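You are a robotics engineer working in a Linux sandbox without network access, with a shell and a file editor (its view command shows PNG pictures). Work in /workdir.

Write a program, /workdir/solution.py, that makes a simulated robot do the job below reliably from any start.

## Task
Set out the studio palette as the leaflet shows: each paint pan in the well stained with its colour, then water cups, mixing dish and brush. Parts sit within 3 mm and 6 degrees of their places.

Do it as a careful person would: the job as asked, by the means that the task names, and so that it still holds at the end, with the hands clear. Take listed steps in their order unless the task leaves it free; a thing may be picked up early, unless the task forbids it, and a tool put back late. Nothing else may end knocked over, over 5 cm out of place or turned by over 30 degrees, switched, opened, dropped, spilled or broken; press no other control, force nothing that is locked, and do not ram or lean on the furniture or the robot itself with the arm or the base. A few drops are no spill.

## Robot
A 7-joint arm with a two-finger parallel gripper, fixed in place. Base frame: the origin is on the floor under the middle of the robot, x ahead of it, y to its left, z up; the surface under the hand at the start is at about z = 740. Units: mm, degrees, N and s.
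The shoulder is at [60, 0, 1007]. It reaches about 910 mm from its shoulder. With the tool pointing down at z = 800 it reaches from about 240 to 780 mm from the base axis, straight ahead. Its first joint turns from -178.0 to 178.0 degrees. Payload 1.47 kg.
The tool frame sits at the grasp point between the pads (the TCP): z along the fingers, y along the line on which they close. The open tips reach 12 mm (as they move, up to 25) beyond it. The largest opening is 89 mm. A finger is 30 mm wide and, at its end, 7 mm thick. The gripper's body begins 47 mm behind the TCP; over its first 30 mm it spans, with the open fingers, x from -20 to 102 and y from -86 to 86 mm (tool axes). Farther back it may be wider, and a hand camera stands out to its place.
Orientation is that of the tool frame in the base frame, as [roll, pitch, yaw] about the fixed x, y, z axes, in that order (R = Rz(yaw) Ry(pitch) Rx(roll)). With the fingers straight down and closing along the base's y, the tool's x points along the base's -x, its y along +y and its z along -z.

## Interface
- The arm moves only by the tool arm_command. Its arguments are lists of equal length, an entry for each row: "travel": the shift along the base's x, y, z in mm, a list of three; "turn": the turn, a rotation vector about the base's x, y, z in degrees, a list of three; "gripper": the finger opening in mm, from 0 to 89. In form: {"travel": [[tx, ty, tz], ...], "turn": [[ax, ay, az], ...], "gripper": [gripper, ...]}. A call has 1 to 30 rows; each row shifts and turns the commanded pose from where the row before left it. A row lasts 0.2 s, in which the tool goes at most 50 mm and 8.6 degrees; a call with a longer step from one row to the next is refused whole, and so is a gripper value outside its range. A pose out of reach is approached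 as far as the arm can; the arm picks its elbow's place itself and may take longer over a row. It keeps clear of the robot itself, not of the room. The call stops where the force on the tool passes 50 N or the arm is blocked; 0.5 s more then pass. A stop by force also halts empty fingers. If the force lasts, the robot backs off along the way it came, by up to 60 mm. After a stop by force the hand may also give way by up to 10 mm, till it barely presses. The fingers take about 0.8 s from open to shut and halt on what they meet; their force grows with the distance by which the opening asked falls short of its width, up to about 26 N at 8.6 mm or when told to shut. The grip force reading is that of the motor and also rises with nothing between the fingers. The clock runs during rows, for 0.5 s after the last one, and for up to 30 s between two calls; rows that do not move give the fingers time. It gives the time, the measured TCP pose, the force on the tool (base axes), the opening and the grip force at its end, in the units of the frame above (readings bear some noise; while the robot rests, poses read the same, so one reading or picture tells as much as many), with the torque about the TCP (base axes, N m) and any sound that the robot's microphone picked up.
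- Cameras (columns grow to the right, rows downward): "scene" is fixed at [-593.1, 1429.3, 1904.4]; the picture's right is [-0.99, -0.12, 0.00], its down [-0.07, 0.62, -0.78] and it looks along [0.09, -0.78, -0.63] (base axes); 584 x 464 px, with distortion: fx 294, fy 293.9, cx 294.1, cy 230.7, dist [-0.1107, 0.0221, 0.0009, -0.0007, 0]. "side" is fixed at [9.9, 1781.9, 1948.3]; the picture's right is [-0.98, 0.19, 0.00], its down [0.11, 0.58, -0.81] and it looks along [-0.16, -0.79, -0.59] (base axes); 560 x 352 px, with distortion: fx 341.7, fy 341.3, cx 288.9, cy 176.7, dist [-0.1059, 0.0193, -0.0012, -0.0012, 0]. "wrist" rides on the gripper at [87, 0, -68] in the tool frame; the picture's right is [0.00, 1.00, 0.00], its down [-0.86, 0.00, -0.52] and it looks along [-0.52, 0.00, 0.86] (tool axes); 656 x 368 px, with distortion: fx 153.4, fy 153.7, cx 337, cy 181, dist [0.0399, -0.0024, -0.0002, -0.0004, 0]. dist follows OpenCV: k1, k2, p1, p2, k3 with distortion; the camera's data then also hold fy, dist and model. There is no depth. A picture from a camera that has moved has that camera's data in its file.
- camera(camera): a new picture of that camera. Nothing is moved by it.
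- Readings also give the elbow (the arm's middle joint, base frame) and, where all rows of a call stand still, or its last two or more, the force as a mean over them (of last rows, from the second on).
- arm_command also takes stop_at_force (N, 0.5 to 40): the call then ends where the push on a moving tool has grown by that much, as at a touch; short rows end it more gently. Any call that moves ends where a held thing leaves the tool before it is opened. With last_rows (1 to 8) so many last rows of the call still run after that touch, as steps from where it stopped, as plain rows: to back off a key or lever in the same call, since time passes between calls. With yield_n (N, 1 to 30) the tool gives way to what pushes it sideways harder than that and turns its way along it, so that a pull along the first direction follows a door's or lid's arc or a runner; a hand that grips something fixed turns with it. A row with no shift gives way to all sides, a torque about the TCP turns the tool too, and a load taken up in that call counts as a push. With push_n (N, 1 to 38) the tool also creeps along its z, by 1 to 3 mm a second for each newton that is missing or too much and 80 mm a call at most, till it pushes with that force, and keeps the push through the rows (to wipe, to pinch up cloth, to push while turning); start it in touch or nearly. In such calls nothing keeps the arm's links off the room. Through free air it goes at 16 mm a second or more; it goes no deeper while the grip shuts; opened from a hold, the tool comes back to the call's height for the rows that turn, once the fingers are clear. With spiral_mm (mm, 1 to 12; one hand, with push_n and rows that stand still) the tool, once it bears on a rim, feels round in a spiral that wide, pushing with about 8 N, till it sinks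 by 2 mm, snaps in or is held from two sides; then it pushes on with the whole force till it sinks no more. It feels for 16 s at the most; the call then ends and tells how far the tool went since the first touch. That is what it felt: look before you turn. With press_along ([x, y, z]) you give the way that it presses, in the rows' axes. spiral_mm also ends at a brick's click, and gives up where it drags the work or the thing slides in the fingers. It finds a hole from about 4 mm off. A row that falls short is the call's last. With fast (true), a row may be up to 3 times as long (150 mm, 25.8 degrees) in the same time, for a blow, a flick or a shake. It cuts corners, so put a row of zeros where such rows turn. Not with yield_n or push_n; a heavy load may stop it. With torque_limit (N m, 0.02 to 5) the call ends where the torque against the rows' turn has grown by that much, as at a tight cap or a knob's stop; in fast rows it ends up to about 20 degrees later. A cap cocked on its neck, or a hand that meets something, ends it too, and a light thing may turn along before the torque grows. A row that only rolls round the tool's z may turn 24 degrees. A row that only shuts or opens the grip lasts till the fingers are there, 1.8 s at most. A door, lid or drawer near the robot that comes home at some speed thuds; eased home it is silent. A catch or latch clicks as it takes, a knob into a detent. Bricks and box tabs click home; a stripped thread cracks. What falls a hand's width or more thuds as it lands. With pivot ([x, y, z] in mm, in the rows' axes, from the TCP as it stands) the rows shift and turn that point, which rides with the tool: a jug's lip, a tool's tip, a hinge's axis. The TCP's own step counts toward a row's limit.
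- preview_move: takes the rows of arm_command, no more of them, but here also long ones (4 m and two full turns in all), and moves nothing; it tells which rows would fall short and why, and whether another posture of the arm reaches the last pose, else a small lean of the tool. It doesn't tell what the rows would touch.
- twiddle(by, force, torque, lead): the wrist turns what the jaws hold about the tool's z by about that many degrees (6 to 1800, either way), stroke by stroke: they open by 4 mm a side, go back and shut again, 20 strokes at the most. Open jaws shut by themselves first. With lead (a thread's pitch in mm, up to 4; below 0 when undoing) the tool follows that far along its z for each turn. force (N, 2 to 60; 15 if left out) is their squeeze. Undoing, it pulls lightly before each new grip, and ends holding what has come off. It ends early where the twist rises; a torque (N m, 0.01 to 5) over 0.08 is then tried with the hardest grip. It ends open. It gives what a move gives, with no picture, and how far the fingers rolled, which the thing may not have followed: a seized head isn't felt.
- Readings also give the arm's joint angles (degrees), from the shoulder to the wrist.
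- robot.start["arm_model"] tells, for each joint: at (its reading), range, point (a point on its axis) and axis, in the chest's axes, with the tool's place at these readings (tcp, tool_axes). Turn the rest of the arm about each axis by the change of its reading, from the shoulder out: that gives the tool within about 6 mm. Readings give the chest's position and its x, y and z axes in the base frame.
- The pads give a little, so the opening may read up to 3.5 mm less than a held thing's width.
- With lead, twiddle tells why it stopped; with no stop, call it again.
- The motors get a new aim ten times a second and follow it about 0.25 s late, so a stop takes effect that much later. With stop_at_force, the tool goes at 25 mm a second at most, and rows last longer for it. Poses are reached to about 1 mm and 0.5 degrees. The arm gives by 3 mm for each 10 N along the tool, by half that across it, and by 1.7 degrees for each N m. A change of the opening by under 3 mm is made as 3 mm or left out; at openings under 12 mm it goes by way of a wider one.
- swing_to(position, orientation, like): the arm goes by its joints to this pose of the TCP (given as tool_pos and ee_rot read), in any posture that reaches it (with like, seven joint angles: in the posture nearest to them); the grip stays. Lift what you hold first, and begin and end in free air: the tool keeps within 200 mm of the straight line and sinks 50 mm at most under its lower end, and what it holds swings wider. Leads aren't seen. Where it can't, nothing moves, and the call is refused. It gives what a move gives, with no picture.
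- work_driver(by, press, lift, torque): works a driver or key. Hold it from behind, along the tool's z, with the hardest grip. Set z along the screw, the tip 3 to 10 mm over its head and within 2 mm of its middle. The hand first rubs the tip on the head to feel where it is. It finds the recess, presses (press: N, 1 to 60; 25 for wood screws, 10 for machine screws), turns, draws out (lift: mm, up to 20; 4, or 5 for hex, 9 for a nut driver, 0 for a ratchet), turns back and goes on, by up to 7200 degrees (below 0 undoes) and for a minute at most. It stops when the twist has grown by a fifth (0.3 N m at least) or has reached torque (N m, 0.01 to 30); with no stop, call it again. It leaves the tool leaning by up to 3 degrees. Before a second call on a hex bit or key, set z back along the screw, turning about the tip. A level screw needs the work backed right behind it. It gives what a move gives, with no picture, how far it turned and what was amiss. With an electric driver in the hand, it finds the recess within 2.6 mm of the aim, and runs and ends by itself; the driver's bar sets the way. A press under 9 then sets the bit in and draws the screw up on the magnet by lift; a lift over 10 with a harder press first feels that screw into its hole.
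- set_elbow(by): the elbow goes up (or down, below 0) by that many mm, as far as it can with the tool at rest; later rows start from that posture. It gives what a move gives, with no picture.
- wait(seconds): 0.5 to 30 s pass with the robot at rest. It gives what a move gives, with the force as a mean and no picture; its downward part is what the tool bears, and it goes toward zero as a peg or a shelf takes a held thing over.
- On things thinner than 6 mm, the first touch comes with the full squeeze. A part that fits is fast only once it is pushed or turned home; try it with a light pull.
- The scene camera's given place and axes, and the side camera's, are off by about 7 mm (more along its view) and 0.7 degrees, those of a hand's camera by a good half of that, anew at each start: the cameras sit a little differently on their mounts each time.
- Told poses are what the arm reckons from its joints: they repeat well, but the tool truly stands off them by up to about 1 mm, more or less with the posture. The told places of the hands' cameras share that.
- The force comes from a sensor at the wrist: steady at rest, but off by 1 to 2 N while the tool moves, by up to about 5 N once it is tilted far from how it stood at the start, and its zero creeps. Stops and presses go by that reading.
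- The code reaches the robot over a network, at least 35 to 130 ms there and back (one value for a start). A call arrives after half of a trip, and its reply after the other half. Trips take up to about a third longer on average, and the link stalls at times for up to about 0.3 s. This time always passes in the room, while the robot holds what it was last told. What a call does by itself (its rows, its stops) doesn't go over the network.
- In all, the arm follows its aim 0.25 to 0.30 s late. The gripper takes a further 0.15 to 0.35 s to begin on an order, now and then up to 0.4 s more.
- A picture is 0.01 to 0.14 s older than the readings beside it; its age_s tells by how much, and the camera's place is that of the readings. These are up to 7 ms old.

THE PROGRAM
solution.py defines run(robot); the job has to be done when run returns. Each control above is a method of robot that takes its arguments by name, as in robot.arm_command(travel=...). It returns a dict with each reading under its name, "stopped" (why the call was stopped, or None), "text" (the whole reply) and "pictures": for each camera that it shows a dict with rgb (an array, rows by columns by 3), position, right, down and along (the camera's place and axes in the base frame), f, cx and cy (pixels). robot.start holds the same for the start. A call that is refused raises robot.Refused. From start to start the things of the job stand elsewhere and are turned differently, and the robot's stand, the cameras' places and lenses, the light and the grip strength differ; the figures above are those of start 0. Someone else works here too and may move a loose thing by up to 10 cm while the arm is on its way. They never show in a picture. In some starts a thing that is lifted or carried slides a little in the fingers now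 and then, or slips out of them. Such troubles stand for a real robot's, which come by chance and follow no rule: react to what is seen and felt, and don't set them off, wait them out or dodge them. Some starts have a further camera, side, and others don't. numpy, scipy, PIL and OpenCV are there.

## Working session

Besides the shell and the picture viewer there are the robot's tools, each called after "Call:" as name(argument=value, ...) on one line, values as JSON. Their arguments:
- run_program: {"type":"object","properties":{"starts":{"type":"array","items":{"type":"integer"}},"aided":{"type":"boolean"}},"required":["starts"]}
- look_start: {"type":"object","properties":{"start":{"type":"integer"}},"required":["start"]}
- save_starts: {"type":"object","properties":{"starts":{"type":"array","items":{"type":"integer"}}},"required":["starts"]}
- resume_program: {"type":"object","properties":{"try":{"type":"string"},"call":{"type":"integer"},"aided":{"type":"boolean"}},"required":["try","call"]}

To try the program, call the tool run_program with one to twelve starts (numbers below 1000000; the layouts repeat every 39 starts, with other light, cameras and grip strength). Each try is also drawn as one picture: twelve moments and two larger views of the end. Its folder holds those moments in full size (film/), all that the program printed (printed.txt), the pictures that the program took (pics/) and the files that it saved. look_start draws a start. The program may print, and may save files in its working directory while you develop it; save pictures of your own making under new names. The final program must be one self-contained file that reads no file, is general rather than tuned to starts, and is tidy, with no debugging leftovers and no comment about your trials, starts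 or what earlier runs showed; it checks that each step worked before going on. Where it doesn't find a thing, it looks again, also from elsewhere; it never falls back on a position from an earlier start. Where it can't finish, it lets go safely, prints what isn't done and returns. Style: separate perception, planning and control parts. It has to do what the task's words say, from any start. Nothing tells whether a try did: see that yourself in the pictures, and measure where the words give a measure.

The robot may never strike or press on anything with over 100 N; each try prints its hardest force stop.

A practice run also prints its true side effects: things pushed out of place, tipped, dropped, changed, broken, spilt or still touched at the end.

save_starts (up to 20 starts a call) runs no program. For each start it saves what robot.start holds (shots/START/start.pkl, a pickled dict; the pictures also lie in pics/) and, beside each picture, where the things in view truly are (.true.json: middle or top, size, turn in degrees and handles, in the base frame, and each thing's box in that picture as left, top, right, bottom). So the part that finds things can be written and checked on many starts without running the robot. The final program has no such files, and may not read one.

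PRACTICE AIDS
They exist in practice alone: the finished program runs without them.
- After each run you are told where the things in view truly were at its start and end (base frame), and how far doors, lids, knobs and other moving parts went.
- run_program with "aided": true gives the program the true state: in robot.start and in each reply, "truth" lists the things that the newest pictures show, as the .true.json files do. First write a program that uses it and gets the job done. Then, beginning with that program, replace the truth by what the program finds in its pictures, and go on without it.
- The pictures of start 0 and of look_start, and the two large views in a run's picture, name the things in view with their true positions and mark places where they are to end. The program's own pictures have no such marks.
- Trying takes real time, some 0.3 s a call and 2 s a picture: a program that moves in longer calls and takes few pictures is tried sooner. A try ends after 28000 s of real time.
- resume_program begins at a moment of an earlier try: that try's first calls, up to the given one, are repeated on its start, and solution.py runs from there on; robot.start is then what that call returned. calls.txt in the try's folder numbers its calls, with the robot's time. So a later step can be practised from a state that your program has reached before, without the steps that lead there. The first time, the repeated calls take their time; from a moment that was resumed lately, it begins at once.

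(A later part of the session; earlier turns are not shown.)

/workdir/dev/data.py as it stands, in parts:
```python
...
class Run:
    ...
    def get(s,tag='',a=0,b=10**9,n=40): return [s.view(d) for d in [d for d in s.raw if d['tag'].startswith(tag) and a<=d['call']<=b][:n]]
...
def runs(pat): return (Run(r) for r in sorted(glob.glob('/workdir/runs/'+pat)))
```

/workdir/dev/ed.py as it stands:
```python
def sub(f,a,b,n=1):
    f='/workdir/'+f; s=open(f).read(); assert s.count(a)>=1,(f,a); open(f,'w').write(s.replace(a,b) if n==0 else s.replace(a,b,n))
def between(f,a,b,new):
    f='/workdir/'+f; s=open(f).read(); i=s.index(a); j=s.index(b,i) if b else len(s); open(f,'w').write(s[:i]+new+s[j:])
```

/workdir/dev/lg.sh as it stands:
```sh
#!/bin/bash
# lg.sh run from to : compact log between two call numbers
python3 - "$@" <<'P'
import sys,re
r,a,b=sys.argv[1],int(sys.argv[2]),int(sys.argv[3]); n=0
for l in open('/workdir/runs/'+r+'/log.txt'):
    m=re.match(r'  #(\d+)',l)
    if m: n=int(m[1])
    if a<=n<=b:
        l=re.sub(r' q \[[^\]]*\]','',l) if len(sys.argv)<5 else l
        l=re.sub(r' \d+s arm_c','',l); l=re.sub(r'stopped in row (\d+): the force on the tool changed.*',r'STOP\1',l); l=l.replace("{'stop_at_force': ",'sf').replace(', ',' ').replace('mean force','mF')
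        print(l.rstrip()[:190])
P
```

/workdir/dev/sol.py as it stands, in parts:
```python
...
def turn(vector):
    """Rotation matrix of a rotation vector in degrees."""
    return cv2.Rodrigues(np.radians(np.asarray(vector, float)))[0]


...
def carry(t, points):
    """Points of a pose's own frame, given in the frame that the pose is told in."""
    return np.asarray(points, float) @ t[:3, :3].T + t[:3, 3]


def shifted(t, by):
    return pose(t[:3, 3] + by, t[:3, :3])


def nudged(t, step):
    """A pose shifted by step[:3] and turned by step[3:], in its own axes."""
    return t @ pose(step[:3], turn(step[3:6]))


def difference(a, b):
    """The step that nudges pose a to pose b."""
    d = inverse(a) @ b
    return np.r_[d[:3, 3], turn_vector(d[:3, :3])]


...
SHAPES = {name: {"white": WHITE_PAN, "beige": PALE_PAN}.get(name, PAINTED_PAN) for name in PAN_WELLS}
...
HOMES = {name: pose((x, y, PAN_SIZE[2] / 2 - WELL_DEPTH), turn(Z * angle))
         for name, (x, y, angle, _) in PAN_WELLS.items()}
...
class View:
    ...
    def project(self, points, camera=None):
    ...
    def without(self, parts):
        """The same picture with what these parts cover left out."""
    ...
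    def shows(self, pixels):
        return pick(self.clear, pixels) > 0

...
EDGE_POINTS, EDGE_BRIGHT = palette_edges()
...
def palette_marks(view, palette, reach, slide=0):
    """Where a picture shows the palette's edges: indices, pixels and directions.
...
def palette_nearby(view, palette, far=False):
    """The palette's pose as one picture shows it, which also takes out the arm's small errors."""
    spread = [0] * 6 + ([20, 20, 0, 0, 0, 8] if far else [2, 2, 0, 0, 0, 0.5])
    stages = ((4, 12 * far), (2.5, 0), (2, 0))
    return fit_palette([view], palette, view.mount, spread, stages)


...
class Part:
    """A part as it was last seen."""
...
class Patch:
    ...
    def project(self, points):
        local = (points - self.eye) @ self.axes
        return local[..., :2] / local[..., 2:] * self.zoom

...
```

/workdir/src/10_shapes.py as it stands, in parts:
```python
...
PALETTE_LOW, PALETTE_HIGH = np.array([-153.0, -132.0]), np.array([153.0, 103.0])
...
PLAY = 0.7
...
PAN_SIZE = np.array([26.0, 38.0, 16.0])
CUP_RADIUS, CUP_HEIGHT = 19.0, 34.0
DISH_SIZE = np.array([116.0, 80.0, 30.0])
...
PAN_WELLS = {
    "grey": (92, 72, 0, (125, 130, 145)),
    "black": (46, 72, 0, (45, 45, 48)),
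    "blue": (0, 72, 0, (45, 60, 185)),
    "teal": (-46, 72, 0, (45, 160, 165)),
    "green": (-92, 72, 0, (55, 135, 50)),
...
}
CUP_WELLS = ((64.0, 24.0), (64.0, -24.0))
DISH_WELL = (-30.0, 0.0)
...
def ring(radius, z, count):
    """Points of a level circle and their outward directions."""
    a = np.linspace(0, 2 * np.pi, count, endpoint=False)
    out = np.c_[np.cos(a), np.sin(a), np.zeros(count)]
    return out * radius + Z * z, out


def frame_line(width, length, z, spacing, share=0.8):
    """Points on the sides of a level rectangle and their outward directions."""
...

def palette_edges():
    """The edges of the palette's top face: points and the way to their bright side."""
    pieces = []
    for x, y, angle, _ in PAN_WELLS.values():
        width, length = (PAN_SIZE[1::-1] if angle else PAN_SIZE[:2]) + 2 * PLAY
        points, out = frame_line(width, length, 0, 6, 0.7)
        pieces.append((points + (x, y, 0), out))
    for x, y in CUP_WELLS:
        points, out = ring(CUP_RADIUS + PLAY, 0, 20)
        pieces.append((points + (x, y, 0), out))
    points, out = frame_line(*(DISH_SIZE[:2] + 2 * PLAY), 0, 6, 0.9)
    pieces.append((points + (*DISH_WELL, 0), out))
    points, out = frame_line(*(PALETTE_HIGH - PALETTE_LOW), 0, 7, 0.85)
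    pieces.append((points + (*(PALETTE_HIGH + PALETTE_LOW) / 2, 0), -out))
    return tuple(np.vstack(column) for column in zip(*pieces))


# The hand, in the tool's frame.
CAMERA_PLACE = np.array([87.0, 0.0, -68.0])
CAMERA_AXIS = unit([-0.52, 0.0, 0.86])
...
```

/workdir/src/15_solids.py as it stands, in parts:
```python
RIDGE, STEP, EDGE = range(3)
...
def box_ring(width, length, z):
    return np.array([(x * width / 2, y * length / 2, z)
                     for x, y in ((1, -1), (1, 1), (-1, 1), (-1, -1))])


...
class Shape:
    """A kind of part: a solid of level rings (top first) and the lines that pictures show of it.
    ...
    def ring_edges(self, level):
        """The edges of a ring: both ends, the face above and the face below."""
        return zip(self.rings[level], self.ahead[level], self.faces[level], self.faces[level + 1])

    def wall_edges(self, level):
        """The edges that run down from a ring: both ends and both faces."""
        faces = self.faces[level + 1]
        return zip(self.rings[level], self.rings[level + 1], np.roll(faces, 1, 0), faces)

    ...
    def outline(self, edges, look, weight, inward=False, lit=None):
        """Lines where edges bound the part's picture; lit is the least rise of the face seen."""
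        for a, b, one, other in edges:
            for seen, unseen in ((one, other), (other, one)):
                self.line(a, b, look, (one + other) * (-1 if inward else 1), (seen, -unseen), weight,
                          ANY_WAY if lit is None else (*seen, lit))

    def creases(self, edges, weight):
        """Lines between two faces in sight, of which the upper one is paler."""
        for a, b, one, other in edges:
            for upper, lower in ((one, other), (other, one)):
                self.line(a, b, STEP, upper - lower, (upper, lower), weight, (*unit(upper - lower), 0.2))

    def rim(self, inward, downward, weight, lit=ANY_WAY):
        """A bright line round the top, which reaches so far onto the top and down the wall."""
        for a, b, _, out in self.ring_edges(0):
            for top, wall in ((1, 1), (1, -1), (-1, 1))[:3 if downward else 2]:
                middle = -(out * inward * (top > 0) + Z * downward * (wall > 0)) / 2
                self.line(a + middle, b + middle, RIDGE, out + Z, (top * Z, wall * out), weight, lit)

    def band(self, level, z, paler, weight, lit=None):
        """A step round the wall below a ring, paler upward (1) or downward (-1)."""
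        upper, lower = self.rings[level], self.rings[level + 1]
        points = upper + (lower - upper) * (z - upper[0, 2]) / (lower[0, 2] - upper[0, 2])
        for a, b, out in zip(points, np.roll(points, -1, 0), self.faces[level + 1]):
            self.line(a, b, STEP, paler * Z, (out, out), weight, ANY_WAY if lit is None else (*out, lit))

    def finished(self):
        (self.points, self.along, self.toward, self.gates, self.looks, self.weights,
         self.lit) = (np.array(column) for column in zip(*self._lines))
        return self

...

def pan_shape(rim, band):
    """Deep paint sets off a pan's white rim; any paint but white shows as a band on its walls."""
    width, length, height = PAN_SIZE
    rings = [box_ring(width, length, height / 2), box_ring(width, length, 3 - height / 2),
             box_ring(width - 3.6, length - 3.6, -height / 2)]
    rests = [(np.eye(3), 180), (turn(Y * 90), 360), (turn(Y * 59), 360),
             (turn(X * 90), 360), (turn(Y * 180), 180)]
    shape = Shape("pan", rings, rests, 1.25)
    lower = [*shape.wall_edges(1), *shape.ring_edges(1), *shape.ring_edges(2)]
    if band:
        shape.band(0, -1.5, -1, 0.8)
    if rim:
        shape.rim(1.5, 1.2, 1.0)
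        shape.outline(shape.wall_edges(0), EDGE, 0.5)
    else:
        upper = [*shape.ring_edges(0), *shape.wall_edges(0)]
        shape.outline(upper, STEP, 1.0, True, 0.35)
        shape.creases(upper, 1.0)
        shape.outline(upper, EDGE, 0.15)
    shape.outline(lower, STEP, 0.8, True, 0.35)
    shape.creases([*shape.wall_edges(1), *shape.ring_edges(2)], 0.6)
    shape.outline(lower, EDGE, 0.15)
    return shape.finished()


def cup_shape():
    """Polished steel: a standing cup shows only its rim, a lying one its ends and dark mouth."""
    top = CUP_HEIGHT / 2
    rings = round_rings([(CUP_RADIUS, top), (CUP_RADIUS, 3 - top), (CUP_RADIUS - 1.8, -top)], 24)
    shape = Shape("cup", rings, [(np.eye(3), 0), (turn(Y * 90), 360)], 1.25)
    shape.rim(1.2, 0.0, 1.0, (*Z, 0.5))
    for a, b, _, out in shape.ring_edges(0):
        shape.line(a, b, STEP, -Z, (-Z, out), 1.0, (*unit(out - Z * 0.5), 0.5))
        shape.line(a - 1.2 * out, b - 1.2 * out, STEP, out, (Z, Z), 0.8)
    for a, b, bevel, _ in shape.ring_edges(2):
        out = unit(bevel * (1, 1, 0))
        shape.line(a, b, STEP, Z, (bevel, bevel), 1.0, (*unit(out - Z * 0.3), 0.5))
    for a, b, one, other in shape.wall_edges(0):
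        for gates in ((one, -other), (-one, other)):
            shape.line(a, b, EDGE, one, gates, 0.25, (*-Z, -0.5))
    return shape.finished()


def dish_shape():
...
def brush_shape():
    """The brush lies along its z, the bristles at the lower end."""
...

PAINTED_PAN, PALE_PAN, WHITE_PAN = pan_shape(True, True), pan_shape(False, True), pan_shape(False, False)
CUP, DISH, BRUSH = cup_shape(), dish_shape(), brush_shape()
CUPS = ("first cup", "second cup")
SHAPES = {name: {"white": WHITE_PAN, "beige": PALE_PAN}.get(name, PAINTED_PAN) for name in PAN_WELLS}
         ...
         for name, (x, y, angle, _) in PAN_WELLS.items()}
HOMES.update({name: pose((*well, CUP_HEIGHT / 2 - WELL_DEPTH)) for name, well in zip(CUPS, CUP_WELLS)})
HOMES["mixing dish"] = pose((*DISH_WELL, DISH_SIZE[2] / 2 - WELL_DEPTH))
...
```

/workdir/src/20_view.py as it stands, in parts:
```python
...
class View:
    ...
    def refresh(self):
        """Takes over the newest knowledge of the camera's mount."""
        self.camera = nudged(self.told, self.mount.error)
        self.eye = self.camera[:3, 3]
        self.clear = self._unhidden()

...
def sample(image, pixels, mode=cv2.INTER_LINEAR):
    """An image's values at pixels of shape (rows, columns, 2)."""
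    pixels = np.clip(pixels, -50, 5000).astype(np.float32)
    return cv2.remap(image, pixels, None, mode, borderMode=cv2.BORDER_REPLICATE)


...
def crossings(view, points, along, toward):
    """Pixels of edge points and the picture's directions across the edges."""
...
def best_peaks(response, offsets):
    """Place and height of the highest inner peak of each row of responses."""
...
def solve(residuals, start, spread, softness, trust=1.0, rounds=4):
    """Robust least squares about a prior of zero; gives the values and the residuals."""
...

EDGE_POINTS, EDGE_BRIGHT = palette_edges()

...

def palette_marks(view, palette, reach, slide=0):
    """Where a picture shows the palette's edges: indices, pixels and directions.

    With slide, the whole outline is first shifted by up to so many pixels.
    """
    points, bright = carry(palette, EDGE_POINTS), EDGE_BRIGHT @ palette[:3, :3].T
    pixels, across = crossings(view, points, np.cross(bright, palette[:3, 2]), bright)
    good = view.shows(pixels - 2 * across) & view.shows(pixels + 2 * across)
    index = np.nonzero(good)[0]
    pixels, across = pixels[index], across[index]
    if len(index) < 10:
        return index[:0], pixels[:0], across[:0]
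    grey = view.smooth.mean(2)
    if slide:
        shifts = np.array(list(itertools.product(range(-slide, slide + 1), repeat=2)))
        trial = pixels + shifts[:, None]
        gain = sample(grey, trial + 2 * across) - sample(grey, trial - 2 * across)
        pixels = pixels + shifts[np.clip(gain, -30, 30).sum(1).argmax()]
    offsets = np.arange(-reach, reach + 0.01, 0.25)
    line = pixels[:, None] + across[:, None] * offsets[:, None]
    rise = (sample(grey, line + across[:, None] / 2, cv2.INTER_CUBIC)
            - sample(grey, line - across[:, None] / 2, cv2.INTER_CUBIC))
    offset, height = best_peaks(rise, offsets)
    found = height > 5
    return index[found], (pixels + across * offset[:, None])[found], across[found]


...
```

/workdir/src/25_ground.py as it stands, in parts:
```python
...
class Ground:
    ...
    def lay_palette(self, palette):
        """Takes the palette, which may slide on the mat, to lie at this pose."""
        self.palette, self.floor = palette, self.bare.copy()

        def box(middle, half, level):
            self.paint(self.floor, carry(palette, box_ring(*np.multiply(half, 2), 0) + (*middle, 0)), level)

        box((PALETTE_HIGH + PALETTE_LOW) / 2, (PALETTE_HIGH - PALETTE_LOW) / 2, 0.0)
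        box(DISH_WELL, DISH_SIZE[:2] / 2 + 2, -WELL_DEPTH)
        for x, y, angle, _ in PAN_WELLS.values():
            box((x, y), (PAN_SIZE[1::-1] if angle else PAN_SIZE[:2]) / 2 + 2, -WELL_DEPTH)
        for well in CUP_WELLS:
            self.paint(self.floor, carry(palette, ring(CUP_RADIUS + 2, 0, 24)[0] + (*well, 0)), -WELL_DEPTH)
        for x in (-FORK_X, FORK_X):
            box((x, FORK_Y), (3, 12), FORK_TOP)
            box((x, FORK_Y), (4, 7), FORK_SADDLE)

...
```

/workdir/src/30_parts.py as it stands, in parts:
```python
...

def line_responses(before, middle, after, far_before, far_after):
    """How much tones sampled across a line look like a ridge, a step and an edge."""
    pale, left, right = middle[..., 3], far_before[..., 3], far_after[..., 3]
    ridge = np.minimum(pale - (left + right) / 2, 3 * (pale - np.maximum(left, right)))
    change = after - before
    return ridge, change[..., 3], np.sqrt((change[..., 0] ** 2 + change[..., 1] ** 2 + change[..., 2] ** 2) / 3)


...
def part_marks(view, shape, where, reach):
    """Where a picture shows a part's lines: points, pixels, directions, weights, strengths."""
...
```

```bash
cd /workdir/dev && export OMP_NUM_THREADS=1 && cat > t32.py <<'E'
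from data import *
R=Run('013_start4'); G=R.G
v=R.get('put_home:brush',n=1)[0]
P=R.P
parts=[Part(SHAPES[n],P@HOMES[n]) for n in HOMES if n!='brush']
w=v.without(parts)
P2,sh=palette_nearby(w,P); print(sh,difference(P,P2))
i,seen,ac=palette_marks(w,P2,2)
s=2
im=cv2.resize(np.clip(v.rgb,0,255).astype(np.uint8)[:,:,::-1],None,fx=s,fy=s,interpolation=cv2.INTER_CUBIC)
u=w.project(carry(P2,EDGE_POINTS)); sh=w.shows(u)
res=np.full(len(u),9.); res[i]=((u[i]-seen)*ac).sum(1)
for p,r,k in zip(u,res,sh):
    if k: cv2.circle(im,(int((p[0]+.5)*s),int((p[1]+.5)*s)),2,(0,255,0) if abs(r)<1 else (0,0,255),-1)
cv2.imwrite('/workdir/view/a.png',im)
E
python3 t32.py
```

```text
0.6727272727272727 [ 1.96281943 -0.1411814   0.          0.          0.         -0.23329063]
```

View /workdir/view/a.png

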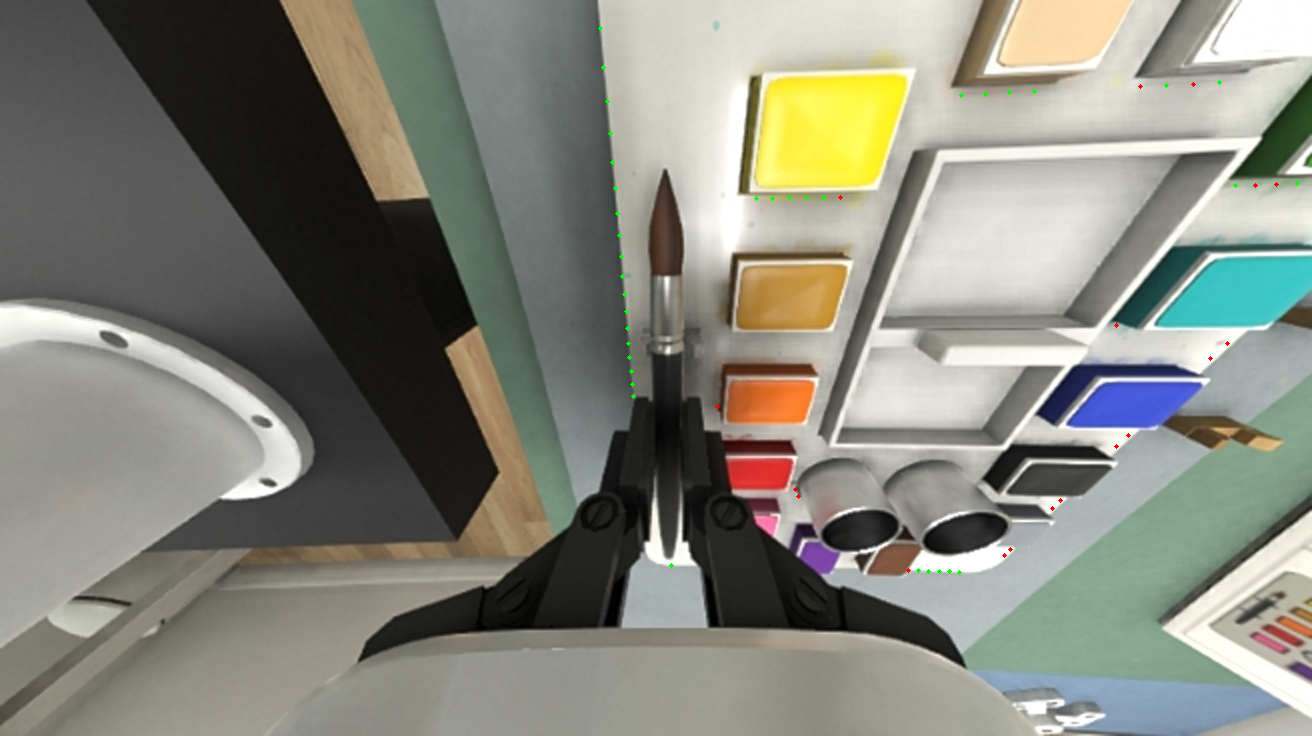

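```bash
cd /workdir && dev/lg.sh 013_start0 103 113 | cut -c1-170; dev/lg.sh 013_start4 497 508 | cut -c1-250;  dev/lg.sh 013_start1 541 551 | cut -c1-170; grep -h "< lower" runs/013*/log.txt | awk '{printf "%s ",$3}'
```

```text
  #104 17  [518.3 38.0 805.9] [180.0 0.0 89.8] F [0.1 0.1 0.0] w 38.0 26.3
  #105 shot 30 put_home:grey
<<< look V held [0.2 0.  0. ] p-0.0 | firm 0.52 slid 0.52 [-0.   0.   0.3] p-0.5
<<< palette_nearby [[445.7 130.3 763.9] 0.99] [ 0.16  0.29  0.    0.    0.   -0.04]
  #106 1  [518.3 37.8 806.0] [-180.0 0.0 90.0] F [0.3 0.3 0.0] w 38.0 26.1
  #107 11 sf4} [517.8 38.4 795.0] [-180.0 0.0 90.0] F [-0.4 0.1 0.0] w 38.0 26.2 STOP11
<<< lower 4.51
  #108 1  [518.2 38.2 805.4] [-180.0 0.0 90.0] F [0.3 -0.1 -0.4] w 38.0 26.0
  #109 shot 31 put_home:grey
<<< look V held [0.2 0.  0. ] p-0.0 | firm 0.52 slid 0.52 [0.1 0.  0.1] p-0.1
<<< palette_nearby [[445.4 130.3 763.9] 0.98] [ 0.12 -0.01  0.    0.    0.   -0.01]
  #110 1  [518.1 38.2 805.2] [-180.0 0.0 90.0] F [0.1 0.0 -0.1] w 38.0 26.0
  #111 11 sf4} [517.3 38.6 790.8] [-180.0 0.0 90.0] F [0.2 0.1 0.5] w 38.0 25.5 STOP11
<<< lower 0.30
  #112 1  [517.3 38.6 790.7] [-180.0 0.0 90.0] F [0.1 0.0 0.3] w 46.8 0.1 mF: [0.21 0.0 0.24]
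  #113 3  [517.5 38.4 802.2] [-180.0 0.0 90.0] F [0.1 0.2 0.0] w 46.8 0.0
  #498 17  [470.0 -33.9 815.5] [-179.9 0.0 75.2] F [0.1 -0.8 0.7] w 38.0 25.0
  #499 shot 120 put_home:first cup
<<< look V held [0.5 0.  0.1] p-0.1 | firm 0.41 slid 0.47 [ 0.  -0.1  1. ] p-0.2
<<< palette_nearby [[445.8 29.9 764.2] 0.88] [0.29 0.49 0.   0.   0.   0.  ]
  #500 1  [470.0 -35.1 815.4] [-179.9 0.0 75.1] F [0.4 0.0 0.4] w 38.0 24.7
  #501 11 sf4} [470.2 -34.5 804.8] [-179.9 0.0 75.1] F [0.4 0.3 0.6] w 38.0 25.1 STOP11
<<< lower 4.63
  #502 1  [469.7 -35.0 815.0] [-179.9 0.0 75.1] F [0.0 0.2 -0.1] w 38.0 24.7
  #503 shot 121 put_home:first cup
<<< look V held [0.9 0.  0.1] p-0.1 | firm 0.43 slid 0.48 [ 0.6 -0.   0.4] p-1.3
<<< palette_nearby [[445.4 29.6 764.2] 0.88] [ 0.59  0.08  0.    0.    0.   -0.02]
  #504 1  [469.7 -35.1 815.7] [-179.9 0.0 75.1] F [0.2 -0.2 0.3] w 38.0 24.4
  #505 11 sf4} [469.9 -34.6 805.5] [-179.9 0.0 75.1] F [0.7 0.5 0.5] w 38.0 24.3 STOP10
<<< lower 5.29
  #506 1 {'push_n': 8 'spiral_mm': 3.5 'press_along': [0.0 0.0 -1.0]} [467.7 -36.3 801.3] [179.0 -0.4 74.8] F [-0.5 -0.7 1.5] w 37.3 25.2 mF: [-0.49 1.61 7.77] the tool went since the first 
<<< jiggle 1.09
  #507 1  [467.7 -36.2 801.3] [179.0 -0.4 74.8] F [0.3 -0.3 0.5] w 47.2 0.1 mF: [0.28 -0.28 0.66]
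  #508 3  [467.2 -36.2 813.7] [179.0 -0.4 74.8] F [0.4 -0.2 0.5] w 47.2 0.0
  #542 15  [332.9 405.7 805.2] [179.8 0.0 45.1] F [-0.8 0.5 0.0] w 38.1 27.8
  #543 shot 148 put_home:beige
<<< look V held [0.1 0.  0. ] p-0.0 | firm 0.27 slid 0.28 [-0.1  0.   0.3] p-0.5
<<< palette_nearby [[435.6 334.9 763.9] 0.79] [ 1.01 -0.31  0.    0.    0.   -0.1 ]
<<< lay_palette None [ 1.  -0.3  0.   0.   0.  -0.1]
  #544 1  [333.4 404.8 805.0] [179.8 0.0 44.6] F [-0.6 0.2 -0.1] w 38.1 28.2
  #545 11 sf4} [332.1 405.8 794.9] [-180.0 0.0 44.7] F [-2.4 2.0 -0.4] w 38.1 27.8 STOP10
<<< lower 4.56
  #546 1  [333.3 404.6 805.8] [179.7 0.0 44.6] F [-0.6 0.1 -0.4] w 38.1 27.5
  #547 shot 149 put_home:beige
<<< look V held [ 0.2 -0.   0. ] p-0.0 | firm 0.28 slid 0.28 [0.  0.  0.2] p-0.4
<<< palette_nearby [[435.2 335.2 763.9] 0.80] [-0.5  -0.07  0.    0.    0.   -0.02]
  #548 1  [332.9 405.1 805.7] [179.8 0.0 44.6] F [-0.7 0.1 -0.4] w 38.1 28.0
  #549 11 sf4} [332.5 406.3 792.9] [180.0 0.0 44.8] F [-1.0 1.5 0.5] w 38.1 27.4 STOP11
<<< lower 2.55
  #550 1  [333.1 405.2 792.7] [180.0 0.0 44.8] F [-0.7 0.6 -0.2] w 46.9 0.0 mF: [-0.97 1.15 -0.1]
  #551 3  [332.9 404.9 804.9] [180.0 0.0 44.8] F [-0.5 0.6 -0.2] w 46.9 0.1
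4.51 0.30 4.46 0.36 0.75 0.23 0.24 0.43 0.15 4.49 0.39 1.27 -0.12 -0.03 0.03 0.22 0.32 0.52 0.14 0.03 1.44 0.26 1.73 1.27 1.95 1.69 0.32 4.56 2.55 0.21 0.19 0.23 0.26 1.21 1.91 0.79 0.24 -0.05 0.19 -0.28 0.93 0.36 2.80 0.03 0.58 1.60 1.76 0.11 0.35 -0.05 -0.01 4.12 -0.06 1.54 0.51 0.12 0.64 2.09 1.66 0.36 1.48 1.19 1.99 0.21 1.80 -0.04 4.00 -0.11 -0.05 4.63 5.29 0.16 0.09 1.16 1.23 
```

```bash
cd /workdir/dev && export OMP_NUM_THREADS=1 && cat > e1.py <<'E'
from ed import *
between('src/10_shapes.py','def palette_edges','# The hand, in the','''def palette_edges():
    """The edges of the palette's top face: points, the way to their bright side and whose well they bound."""
    edges = {}
    for name, (x, y, angle, _) in PAN_WELLS.items():
        width, length = (PAN_SIZE[1::-1] if angle else PAN_SIZE[:2]) + 2 * PLAY
        points, out = frame_line(width, length, 0, 6, 0.7)
        edges[name] = (points + (x, y, 0), out)
    for name, (x, y) in CUP_WELLS.items():
        points, out = ring(CUP_RADIUS + PLAY, 0, 20)
        edges[name] = (points + (x, y, 0), out)
    points, out = frame_line(*(DISH_SIZE[:2] + 2 * PLAY), 0, 6, 0.9)
    edges["mixing dish"] = (points + (*DISH_WELL, 0), out)
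    points, out = frame_line(*(PALETTE_HIGH - PALETTE_LOW), 0, 7, 0.85)
    edges["palette"] = (points + (*(PALETTE_HIGH + PALETTE_LOW) / 2, 0), -out)
    points, bright = (np.vstack(column) for column in zip(*edges.values()))
    return points, bright, np.repeat(list(edges), [len(out) for _, out in edges.values()])


''')
sub('src/10_shapes.py','CUP_WELLS = ((64.0, 24.0), (64.0, -24.0))','CUP_WELLS = {"first cup": (64.0, 24.0), "second cup": (64.0, -24.0)}')
sub('src/15_solids.py','CUPS = ("first cup", "second cup")','CUPS = tuple(CUP_WELLS)')
sub('src/15_solids.py','for name, well in zip(CUPS, CUP_WELLS)','for name, well in CUP_WELLS.items()')
sub('src/25_ground.py','for well in CUP_WELLS:','for well in CUP_WELLS.values():')
between('src/15_solids.py','def pan_shape','def cup_shape','''def pan_solid():
    width, length, height = PAN_SIZE
    rings = [box_ring(width, length, height / 2), box_ring(width, length, 3 - height / 2),
             box_ring(width - 3.6, length - 3.6, -height / 2)]
    rests = [(np.eye(3), 180), (turn(Y * 90), 360), (turn(Y * 59), 360),
             (turn(X * 90), 360), (turn(Y * 180), 180)]
    return Shape("pan", rings, rests, 1.25)


def pan_shape(paint):
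    """Deep paint sets off a pan's white rim; any paint but white shows as a band on its walls."""
    shape = pan_solid()
    upper = [*shape.ring_edges(0), *shape.wall_edges(0)]
    lower = [*shape.wall_edges(1), *shape.ring_edges(1), *shape.ring_edges(2)]
    if paint == "white":
        shape.outline(upper, STEP, 1.0, True, 0.35)
        shape.outline(upper, EDGE, 0.15)
    else:
        shape.band(0, -1.5, -1, 0.8)
        shape.outline(shape.wall_edges(0), EDGE, 0.5)
    if paint == "deep":
        shape.rim(1.5, 1.2, 1.0)
    else:
        shape.creases(upper, 1.0)
    if paint == "pale":
        shape.outline(shape.ring_edges(0), EDGE, 1.0)
    shape.outline(lower, STEP, 0.8, True, 0.35)
    shape.creases([*shape.wall_edges(1), *shape.ring_edges(2)], 0.6)
    shape.outline(lower, EDGE, 0.15)
    return shape.finished()


def pan_rim():
    shape = pan_solid()
    shape.rim(1.5, 1.2, 1.0)
    return shape.finished()


''')
sub('src/15_solids.py','PAINTED_PAN, PALE_PAN, WHITE_PAN = pan_shape(True, True), pan_shape(False, True), pan_shape(False, False)\nCUP, DISH, BRUSH = cup_shape(), dish_shape(), brush_shape()','PAINTED_PAN, PALE_PAN, WHITE_PAN = pan_shape("deep"), pan_shape("pale"), pan_shape("white")\nPAN_RIM, CUP, DISH, BRUSH = pan_rim(), cup_shape(), dish_shape(), brush_shape()')
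sub('src/20_view.py','EDGE_POINTS, EDGE_BRIGHT = palette_edges()','EDGE_POINTS, EDGE_BRIGHT, EDGE_OWNERS = palette_edges()')
between('src/20_view.py','def palette_marks',None,'''def edge_marks(view, palette, placed, reach, slide):
    """Where a picture shows the palette's outline and empty wells: points, pixels, directions, number in sight.

    With slide, all the edges are first shifted together by up to so many pixels.
    """
    view = view.without(at_home(name, palette) for name in placed)
    bright = EDGE_BRIGHT @ palette[:3, :3].T
    pixels, across = crossings(view, carry(palette, EDGE_POINTS), np.cross(bright, palette[:3, 2]), bright)
    good = view.shows(pixels - 2 * across) & view.shows(pixels + 2 * across) & ~np.isin(EDGE_OWNERS, list(placed))
    points, pixels, across = EDGE_POINTS[good], pixels[good], across[good]
    if len(points) < 10:
        return points[:0], pixels[:0], across[:0], 10
    grey = view.smooth.mean(2)
    if slide:
        shifts = np.array(list(itertools.product(range(-slide, slide + 1), repeat=2)))
        trial = pixels + shifts[:, None]
        gain = sample(grey, trial + 2 * across) - sample(grey, trial - 2 * across)
        pixels = pixels + shifts[np.clip(gain, -30, 30).sum(1).argmax()]
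    offsets = np.arange(-reach, reach + 0.01, 0.25)
    line = pixels[:, None] + across[:, None] * offsets[:, None]
    rise = (sample(grey, line + across[:, None] / 2, cv2.INTER_CUBIC)
            - sample(grey, line - across[:, None] / 2, cv2.INTER_CUBIC))
    offset, height = best_peaks(rise, offsets)
    found = height > 5
    return points[found], (pixels + across * offset[:, None])[found], across[found], len(points)


def rim_marks(view, palette, placed, reach):
    """The same for the rim of each pan in its well; these count less, as the pans have play."""
    view = view.without(at_home(name, palette) for name in placed if name not in PAN_WELLS)
    for name in placed:
        marks = SHAPES[name] is PAINTED_PAN and part_marks(view, PAN_RIM, palette @ HOMES[name], reach)
        if marks:
            points, pixels, across, _, strengths = marks
            found = strengths > 0.3
            yield carry(HOMES[name], points[found]), pixels[found], 0.5 * across[found], len(points)


def fit_palette(views, palette, mount, spread, stages, placed=()):
    """Fits the camera's mount and the palette's pose, which may be off by spread, to pictures.

    Gives the pose and the share of the marks in sight that were met.
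    """
    base = palette
    values = np.r_[mount.error, np.zeros(6)]
    for reach, slide in stages:
        marks = []
        for view in views:
            pieces = [edge_marks(view, palette, placed, reach, slide * (view is views[-1])),
                      *(() if slide else rim_marks(view, palette, placed, reach))]
            marks.append([view, *(np.vstack(column) for column in zip(*pieces))])

        def residuals(trial):
            moved = nudged(base, trial[6:])
            return np.concatenate([
                ((v.project(carry(moved, points), nudged(v.told, trial[:6])) - seen) * across).sum(1)
                for v, points, seen, across, _ in marks])

        for softness in (8, 3, 1.5) if slide else (reach / 3,):
            values, misfit = solve(residuals, values, spread, softness)
        palette = nudged(base, values[6:])
        if spread[0]:
            mount.error = values[:6].copy()
            for view in views:
                view.refresh()
    return palette, float((np.abs(misfit) < 1).sum() / sum(mark[-1].sum() for mark in marks))


def calibrate(views, palette, mount, height_known=False):
    """The palette's pose from several pictures (the newest last), along with the camera's mount."""
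    spread = [4, 4, 6, 0.4, 0.4, 0.4, 30, 30, 0 if height_known else 10, 0, 0, 10]
    return fit_palette(views, palette, mount, spread, ((4, 12), (4, 0), (3, 0), (2, 0), (2, 0)))


def palette_nearby(view, palette, placed, far=False):
    """The palette's pose as one picture shows it, which also takes out the arm's small errors."""
    spread = [0] * 6 + ([20, 20, 0, 0, 0, 8] if far else [2, 2, 0, 0, 0, 0.5])
    stages = ((4, 12), (5, 0), (2.5, 0), (2, 0)) if far else ((4, 0), (2.5, 0), (2, 0))
    return fit_palette([view], palette, view.mount, spread, stages, placed)


''')
sub('src/30_parts.py','def line_responses','''def at_home(name, palette):
    return Part(SHAPES[name], palette @ HOMES[name])


def line_responses''')
E
python3 e1.py && ./build.sh log.py trace.py && cat > t33.py <<'E'
from data import *
import re
names=list(HOMES)
for R in runs('013_start[04]'):
    print(R.name)
    for d in R.raw:
        t,n=d['tag'].split(':')
        if t in('put_home','set_out') and n:
            v=R.view(d); k=names.index(n); placed=names[:k]
            # hide the part
            if t=='set_out': hid=at_home(n,R.P)
            else: hid=Part(SHAPES[n],shifted(R.P@HOMES[n],Z*15))
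            w=v.without([hid]); t0=time.time()
            P,s=palette_nearby(w,R.P,placed); t1=time.time()-t0
            P2,s2=palette_nearby(w,nudged(R.P,[3,-3,0,0,0,0]),placed)
            P3,s3=palette_nearby(w,nudged(R.P,[3,-3,0,0,0,0]),placed,True)
            if k>9 or k%4==0: print(d['call'],t,n,difference(R.P,P)[[0,1,5]].round(1),round(s,2),'|',difference(R.P,P2)[[0,1,5]].round(1),round(s2,2),'|',difference(R.P,P3)[[0,1,5]].round(1),round(s3,2),'%.2fs'%t1)
E
python3 t33.py
```

```text
013_start0
105 put_home grey [ 0.4  0.2 -0.1] 0.99 | [ 0.4  0.2 -0. ] 0.99 | [ 0.4  0.2 -0.1] 0.99 0.02s
109 put_home grey [ 0.3 -0.1 -0. ] 0.99 | [ 0.3 -0.1 -0. ] 0.99 | [ 0.3 -0.1 -0. ] 0.99 0.02s
115 set_out grey [ 0.2  0.1 -0. ] 0.98 | [ 0.2  0.1 -0. ] 0.98 | [ 0.2  0.1 -0. ] 0.98 0.02s
201 put_home green [ 0.2 -0.5  0. ] 0.97 | [ 0.2 -0.5 -0. ] 0.97 | [ 0.2 -0.5  0. ] 0.97 0.02s
207 set_out green [ 0.2 -0.3  0. ] 0.95 | [ 0.2 -0.3  0. ] 0.95 | [ 0.2 -0.3  0. ] 0.95 0.02s
318 put_home brown [ 0.3 -0.2  0. ] 0.81 | [ 0.3 -0.2  0. ] 0.81 | [ 0.3 -0.2  0. ] 0.81 0.04s
324 set_out brown [ 0.3 -0.3  0. ] 0.82 | [ 0.3 -0.3  0. ] 0.82 | [ 0.3 -0.3  0. ] 0.82 0.04s
362 put_home gold [ 0.3 -0.3 -0. ] 0.93 | [ 0.3 -0.3 -0. ] 0.93 | [ 0.3 -0.3 -0. ] 0.93 0.03s
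368 set_out gold [ 0.1 -0.3 -0.1] 0.92 | [ 0.1 -0.3 -0.1] 0.92 | [ 0.1 -0.3 -0. ] 0.92 0.03s
403 put_home orange [ 0.5 -0.2 -0.1] 0.9 | [ 0.5 -0.2 -0.1] 0.89 | [ 0.5 -0.2 -0.1] 0.89 0.03s
409 set_out orange [ 0.6 -0.4 -0. ] 0.92 | [ 0.6 -0.4 -0. ] 0.92 | [ 0.6 -0.4 -0. ] 0.92 0.03s
425 put_home red [ 0.4 -0.4 -0. ] 0.9 | [ 0.3 -0.4 -0. ] 0.9 | [ 0.4 -0.4 -0. ] 0.89 0.03s
431 set_out red [ 0.6 -0.2 -0. ] 0.89 | [ 0.6 -0.2 -0. ] 0.89 | [ 0.6 -0.2 -0. ] 0.89 0.03s
447 put_home pink [ 0.6 -0.2 -0.1] 0.86 | [ 0.6 -0.2 -0.1] 0.86 | [ 0.6 -0.2 -0.1] 0.86 0.03s
453 set_out pink [ 0.7 -0.1 -0.1] 0.86 | [ 0.7 -0.1 -0.1] 0.86 | [ 0.7 -0.1 -0.1] 0.86 0.03s
481 put_home first cup [ 0.  -0.1 -0.1] 0.85 | [ 0.  -0.1 -0.1] 0.85 | [ 0.  -0.1 -0.1] 0.85 0.03s
487 set_out first cup [ 0.2 -0.2 -0. ] 0.85 | [ 0.2 -0.2 -0.1] 0.85 | [ 0.2 -0.2 -0.1] 0.85 0.03s
503 put_home second cup [ 0.3 -0.5 -0. ] 0.83 | [ 0.3 -0.5 -0. ] 0.83 | [ 0.3 -0.5 -0. ] 0.83 0.03s
509 set_out second cup [ 0.4 -0.5 -0. ] 0.83 | [ 0.4 -0.5 -0. ] 0.83 | [ 0.4 -0.5 -0. ] 0.83 0.03s
537 put_home mixing dish [ 0.6 -0.4  0. ] 0.8 | [ 0.6 -0.4  0. ] 0.8 | [ 0.6 -0.4  0. ] 0.8 0.03s
543 set_out mixing dish [ 0.4 -0.4  0. ] 0.83 | [ 0.4 -0.4  0. ] 0.83 | [ 0.4 -0.4  0. ] 0.83 0.03s
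571 put_home brush [ 0.6  0.6 -0.1] 0.7 | [ 0.6  0.1 -0.1] 0.75 | [ 0.6  0.5 -0.1] 0.7 0.03s
577 put_home brush [ 0.5  0.5 -0.2] 0.74 | [ 0.5  0.2 -0.1] 0.77 | [ 0.5  0.5 -0.2] 0.74 0.03s
583 put_home brush [ 0.6  0.3 -0.1] 0.74 | [ 0.6  0.1 -0.1] 0.79 | [ 0.6  0.2 -0.2] 0.76 0.03s
589 put_home brush [ 0.7  0.8 -0.2] 0.73 | [ 0.7  0.1 -0.1] 0.75 | [ 0.7  0.8 -0.2] 0.73 0.03s
614 put_home brush [ 0.7  0.5 -0.1] 0.72 | [ 0.7 -0.1 -0. ] 0.75 | [ 0.7  0.5 -0.1] 0.72 0.03s
620 put_home brush [ 0.6  0.9 -0.2] 0.7 | [ 0.6  0.3 -0.1] 0.76 | [ 0.6  1.  -0.2] 0.7 0.03s
626 put_home brush [ 0.7  0.4 -0.2] 0.73 | [ 0.7  0.1 -0.1] 0.79 | [ 0.7  0.4 -0.2] 0.73 0.03s
632 put_home brush [ 0.7  0.8 -0.1] 0.72 | [ 0.8  0.3 -0.1] 0.75 | [ 0.8  1.  -0.2] 0.71 0.03s
657 put_home brush [ 0.5  0.5 -0.1] 0.75 | [ 0.5  0.3 -0.1] 0.78 | [ 0.5  0.6 -0.1] 0.75 0.04s
663 put_home brush [ 0.6  1.  -0.2] 0.69 | [ 0.6  0.1 -0.1] 0.7 | [ 0.6  1.  -0.2] 0.69 0.03s
669 put_home brush [ 0.6  0.3 -0.2] 0.78 | [ 0.6  0.1 -0.1] 0.79 | [ 0.6  0.3 -0.2] 0.77 0.03s
675 put_home brush [ 0.6  0.5 -0.2] 0.71 | [ 0.6  0.2 -0.1] 0.77 | [ 0.6  0.6 -0.2] 0.71 0.03s
681 set_out brush [ 0.6  0.4 -0. ] 0.76 | [ 0.6  0.3 -0. ] 0.76 | [ 0.6  0.4 -0. ] 0.76 0.03s
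013_start4
103 put_home grey [0.3 0.8 0.2] 0.99 | [ 0.3 -2.1  0.2] 0.49 | [0.3 0.8 0.2] 0.99 0.02s
109 set_out grey [0.1 1.  0.1] 1.0 | [ 0.3 -2.2  0. ] 0.4 | [0.1 1.  0.1] 1.0 0.02s
238 put_home green [-0.4  1.2  0.2] 0.96 | [-0.3  1.1  0.2] 0.96 | [-0.4  1.2  0.2] 0.96 0.02s
244 set_out green [-0.   0.8  0.2] 0.96 | [-0.   0.8  0.2] 0.96 | [-0.   0.8  0.2] 0.96 0.02s
326 put_home brown [0.3 0.5 0.3] 0.85 | [0.3 0.5 0.3] 0.85 | [0.3 0.5 0.3] 0.85 0.02s
332 set_out brown [0.2 0.5 0.2] 0.81 | [0.2 0.5 0.2] 0.81 | [0.2 0.5 0.2] 0.81 0.03s
370 put_home gold [-0.5  1.1  0.2] 0.9 | [-0.5  1.1  0.2] 0.9 | [-0.5  1.1  0.2] 0.9 0.03s
376 set_out gold [-0.3  1.   0.2] 0.9 | [-0.3  1.   0.2] 0.91 | [-0.3  1.1  0.2] 0.9 0.02s
411 put_home orange [-0.2  1.   0.2] 0.84 | [ 0.8 -0.  -0.6] 0.44 | [-0.2  1.   0.2] 0.84 0.02s
417 set_out orange [-0.5  0.8  0.2] 0.89 | [-0.5  0.8  0.2] 0.89 | [-0.5  0.8  0.2] 0.89 0.02s
433 put_home red [-0.2  0.7  0.2] 0.83 | [-0.1  0.7  0.1] 0.79 | [-0.2  0.7  0.2] 0.83 0.02s
437 put_home red [-0.3  1.   0.2] 0.84 | [-0.1  0.4 -0.2] 0.58 | [-0.3  1.   0.2] 0.84 0.02s
443 set_out red [-0.4  1.   0.1] 0.85 | [-0.3  1.   0.1] 0.85 | [-0.4  1.   0.1] 0.85 0.02s
459 put_home pink [-0.4  0.6  0.2] 0.82 | [-0.4  0.6  0.2] 0.82 | [-0.4  0.6  0.2] 0.82 0.04s
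465 set_out pink [-0.4  0.6  0.2] 0.85 | [-0.4  0.6  0.2] 0.85 | [-0.4  0.6  0.2] 0.85 0.04s
499 put_home first cup [0.1 1.3 0.1] 0.84 | [0.2 1.3 0.1] 0.84 | [0.1 1.3 0.1] 0.84 0.03s
503 put_home first cup [0.4 0.9 0.1] 0.85 | [0.4 0.9 0.1] 0.85 | [0.4 0.9 0.1] 0.85 0.03s
510 set_out first cup [ 1.1 -0.7 -0.2] 0.83 | [ 1.1 -0.7 -0.2] 0.83 | [ 1.1 -0.7 -0.2] 0.83 0.03s
571 put_home second cup [ 0.7 -0.4 -0.1] 0.78 | [ 0.7 -0.4 -0.1] 0.79 | [ 0.7 -0.4 -0.1] 0.78 0.03s
577 set_out second cup [ 0.9 -0.6 -0.1] 0.84 | [ 0.9 -0.6 -0.1] 0.84 | [ 0.9 -0.6 -0.1] 0.84 0.03s
617 put_home mixing dish [ 0.7 -0.5 -0.1] 0.76 | [ 0.9 -0.5 -0.1] 0.78 | [ 0.8 -0.5 -0.1] 0.78 0.03s
623 set_out mixing dish [ 0.8 -0.5 -0.1] 0.78 | [ 0.8 -0.5 -0.1] 0.78 | [ 0.8 -0.5 -0.1] 0.78 0.05s
657 put_home brush [ 0.8  0.  -0.2] 0.61 | [ 1.  -0.1 -0.3] 0.61 | [ 0.9  0.  -0.2] 0.62 0.04s
663 put_home brush [ 0.6 -0.1 -0.1] 0.7 | [ 0.8 -0.3 -0.2] 0.69 | [ 0.7  0.  -0.2] 0.75 0.04s
669 put_home brush [ 0.8  0.3 -0.1] 0.67 | [ 1.   0.  -0.2] 0.62 | [ 0.8  0.4 -0.1] 0.67 0.04s
675 put_home brush [ 0.7  0.2 -0.1] 0.75 | [ 0.8  0.1 -0.1] 0.75 | [ 0.7  0.2 -0.1] 0.75 0.03s
700 put_home brush [ 1.  -0.1 -0.2] 0.64 | [ 1.1 -0.1 -0.2] 0.65 | [ 1.  -0.1 -0.3] 0.64 0.04s
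706 set_out brush [ 0.6  0.  -0. ] 0.78 | [ 0.7 -0.  -0. ] 0.76 | [ 0.6 -0.  -0. ] 0.78 0.04s
768 put_home brush [ 0.8  0.1 -0.1] 0.66 | [ 1.  -0.1 -0.2] 0.66 | [ 0.8  0.1 -0.1] 0.66 0.04s
774 put_home brush [ 0.4  0.3 -0.1] 0.73 | [ 0.5  0.2 -0.1] 0.72 | [ 0.4  0.3 -0.1] 0.74 0.05s
780 put_home brush [ 0.7 -0.1 -0.2] 0.62 | [ 0.9 -0.3 -0.3] 0.62 | [ 0.8 -0.2 -0.2] 0.62 0.05s
786 put_home brush [ 0.7  0.1 -0.1] 0.68 | [ 0.9 -0.1 -0.2] 0.66 | [ 0.8  0.  -0.1] 0.69 0.05s
792 set_out brush [ 0.4  0.3 -0. ] 0.74 | [ 0.5  0.2 -0. ] 0.73 | [ 0.4  0.3 -0. ] 0.74 0.05s
```

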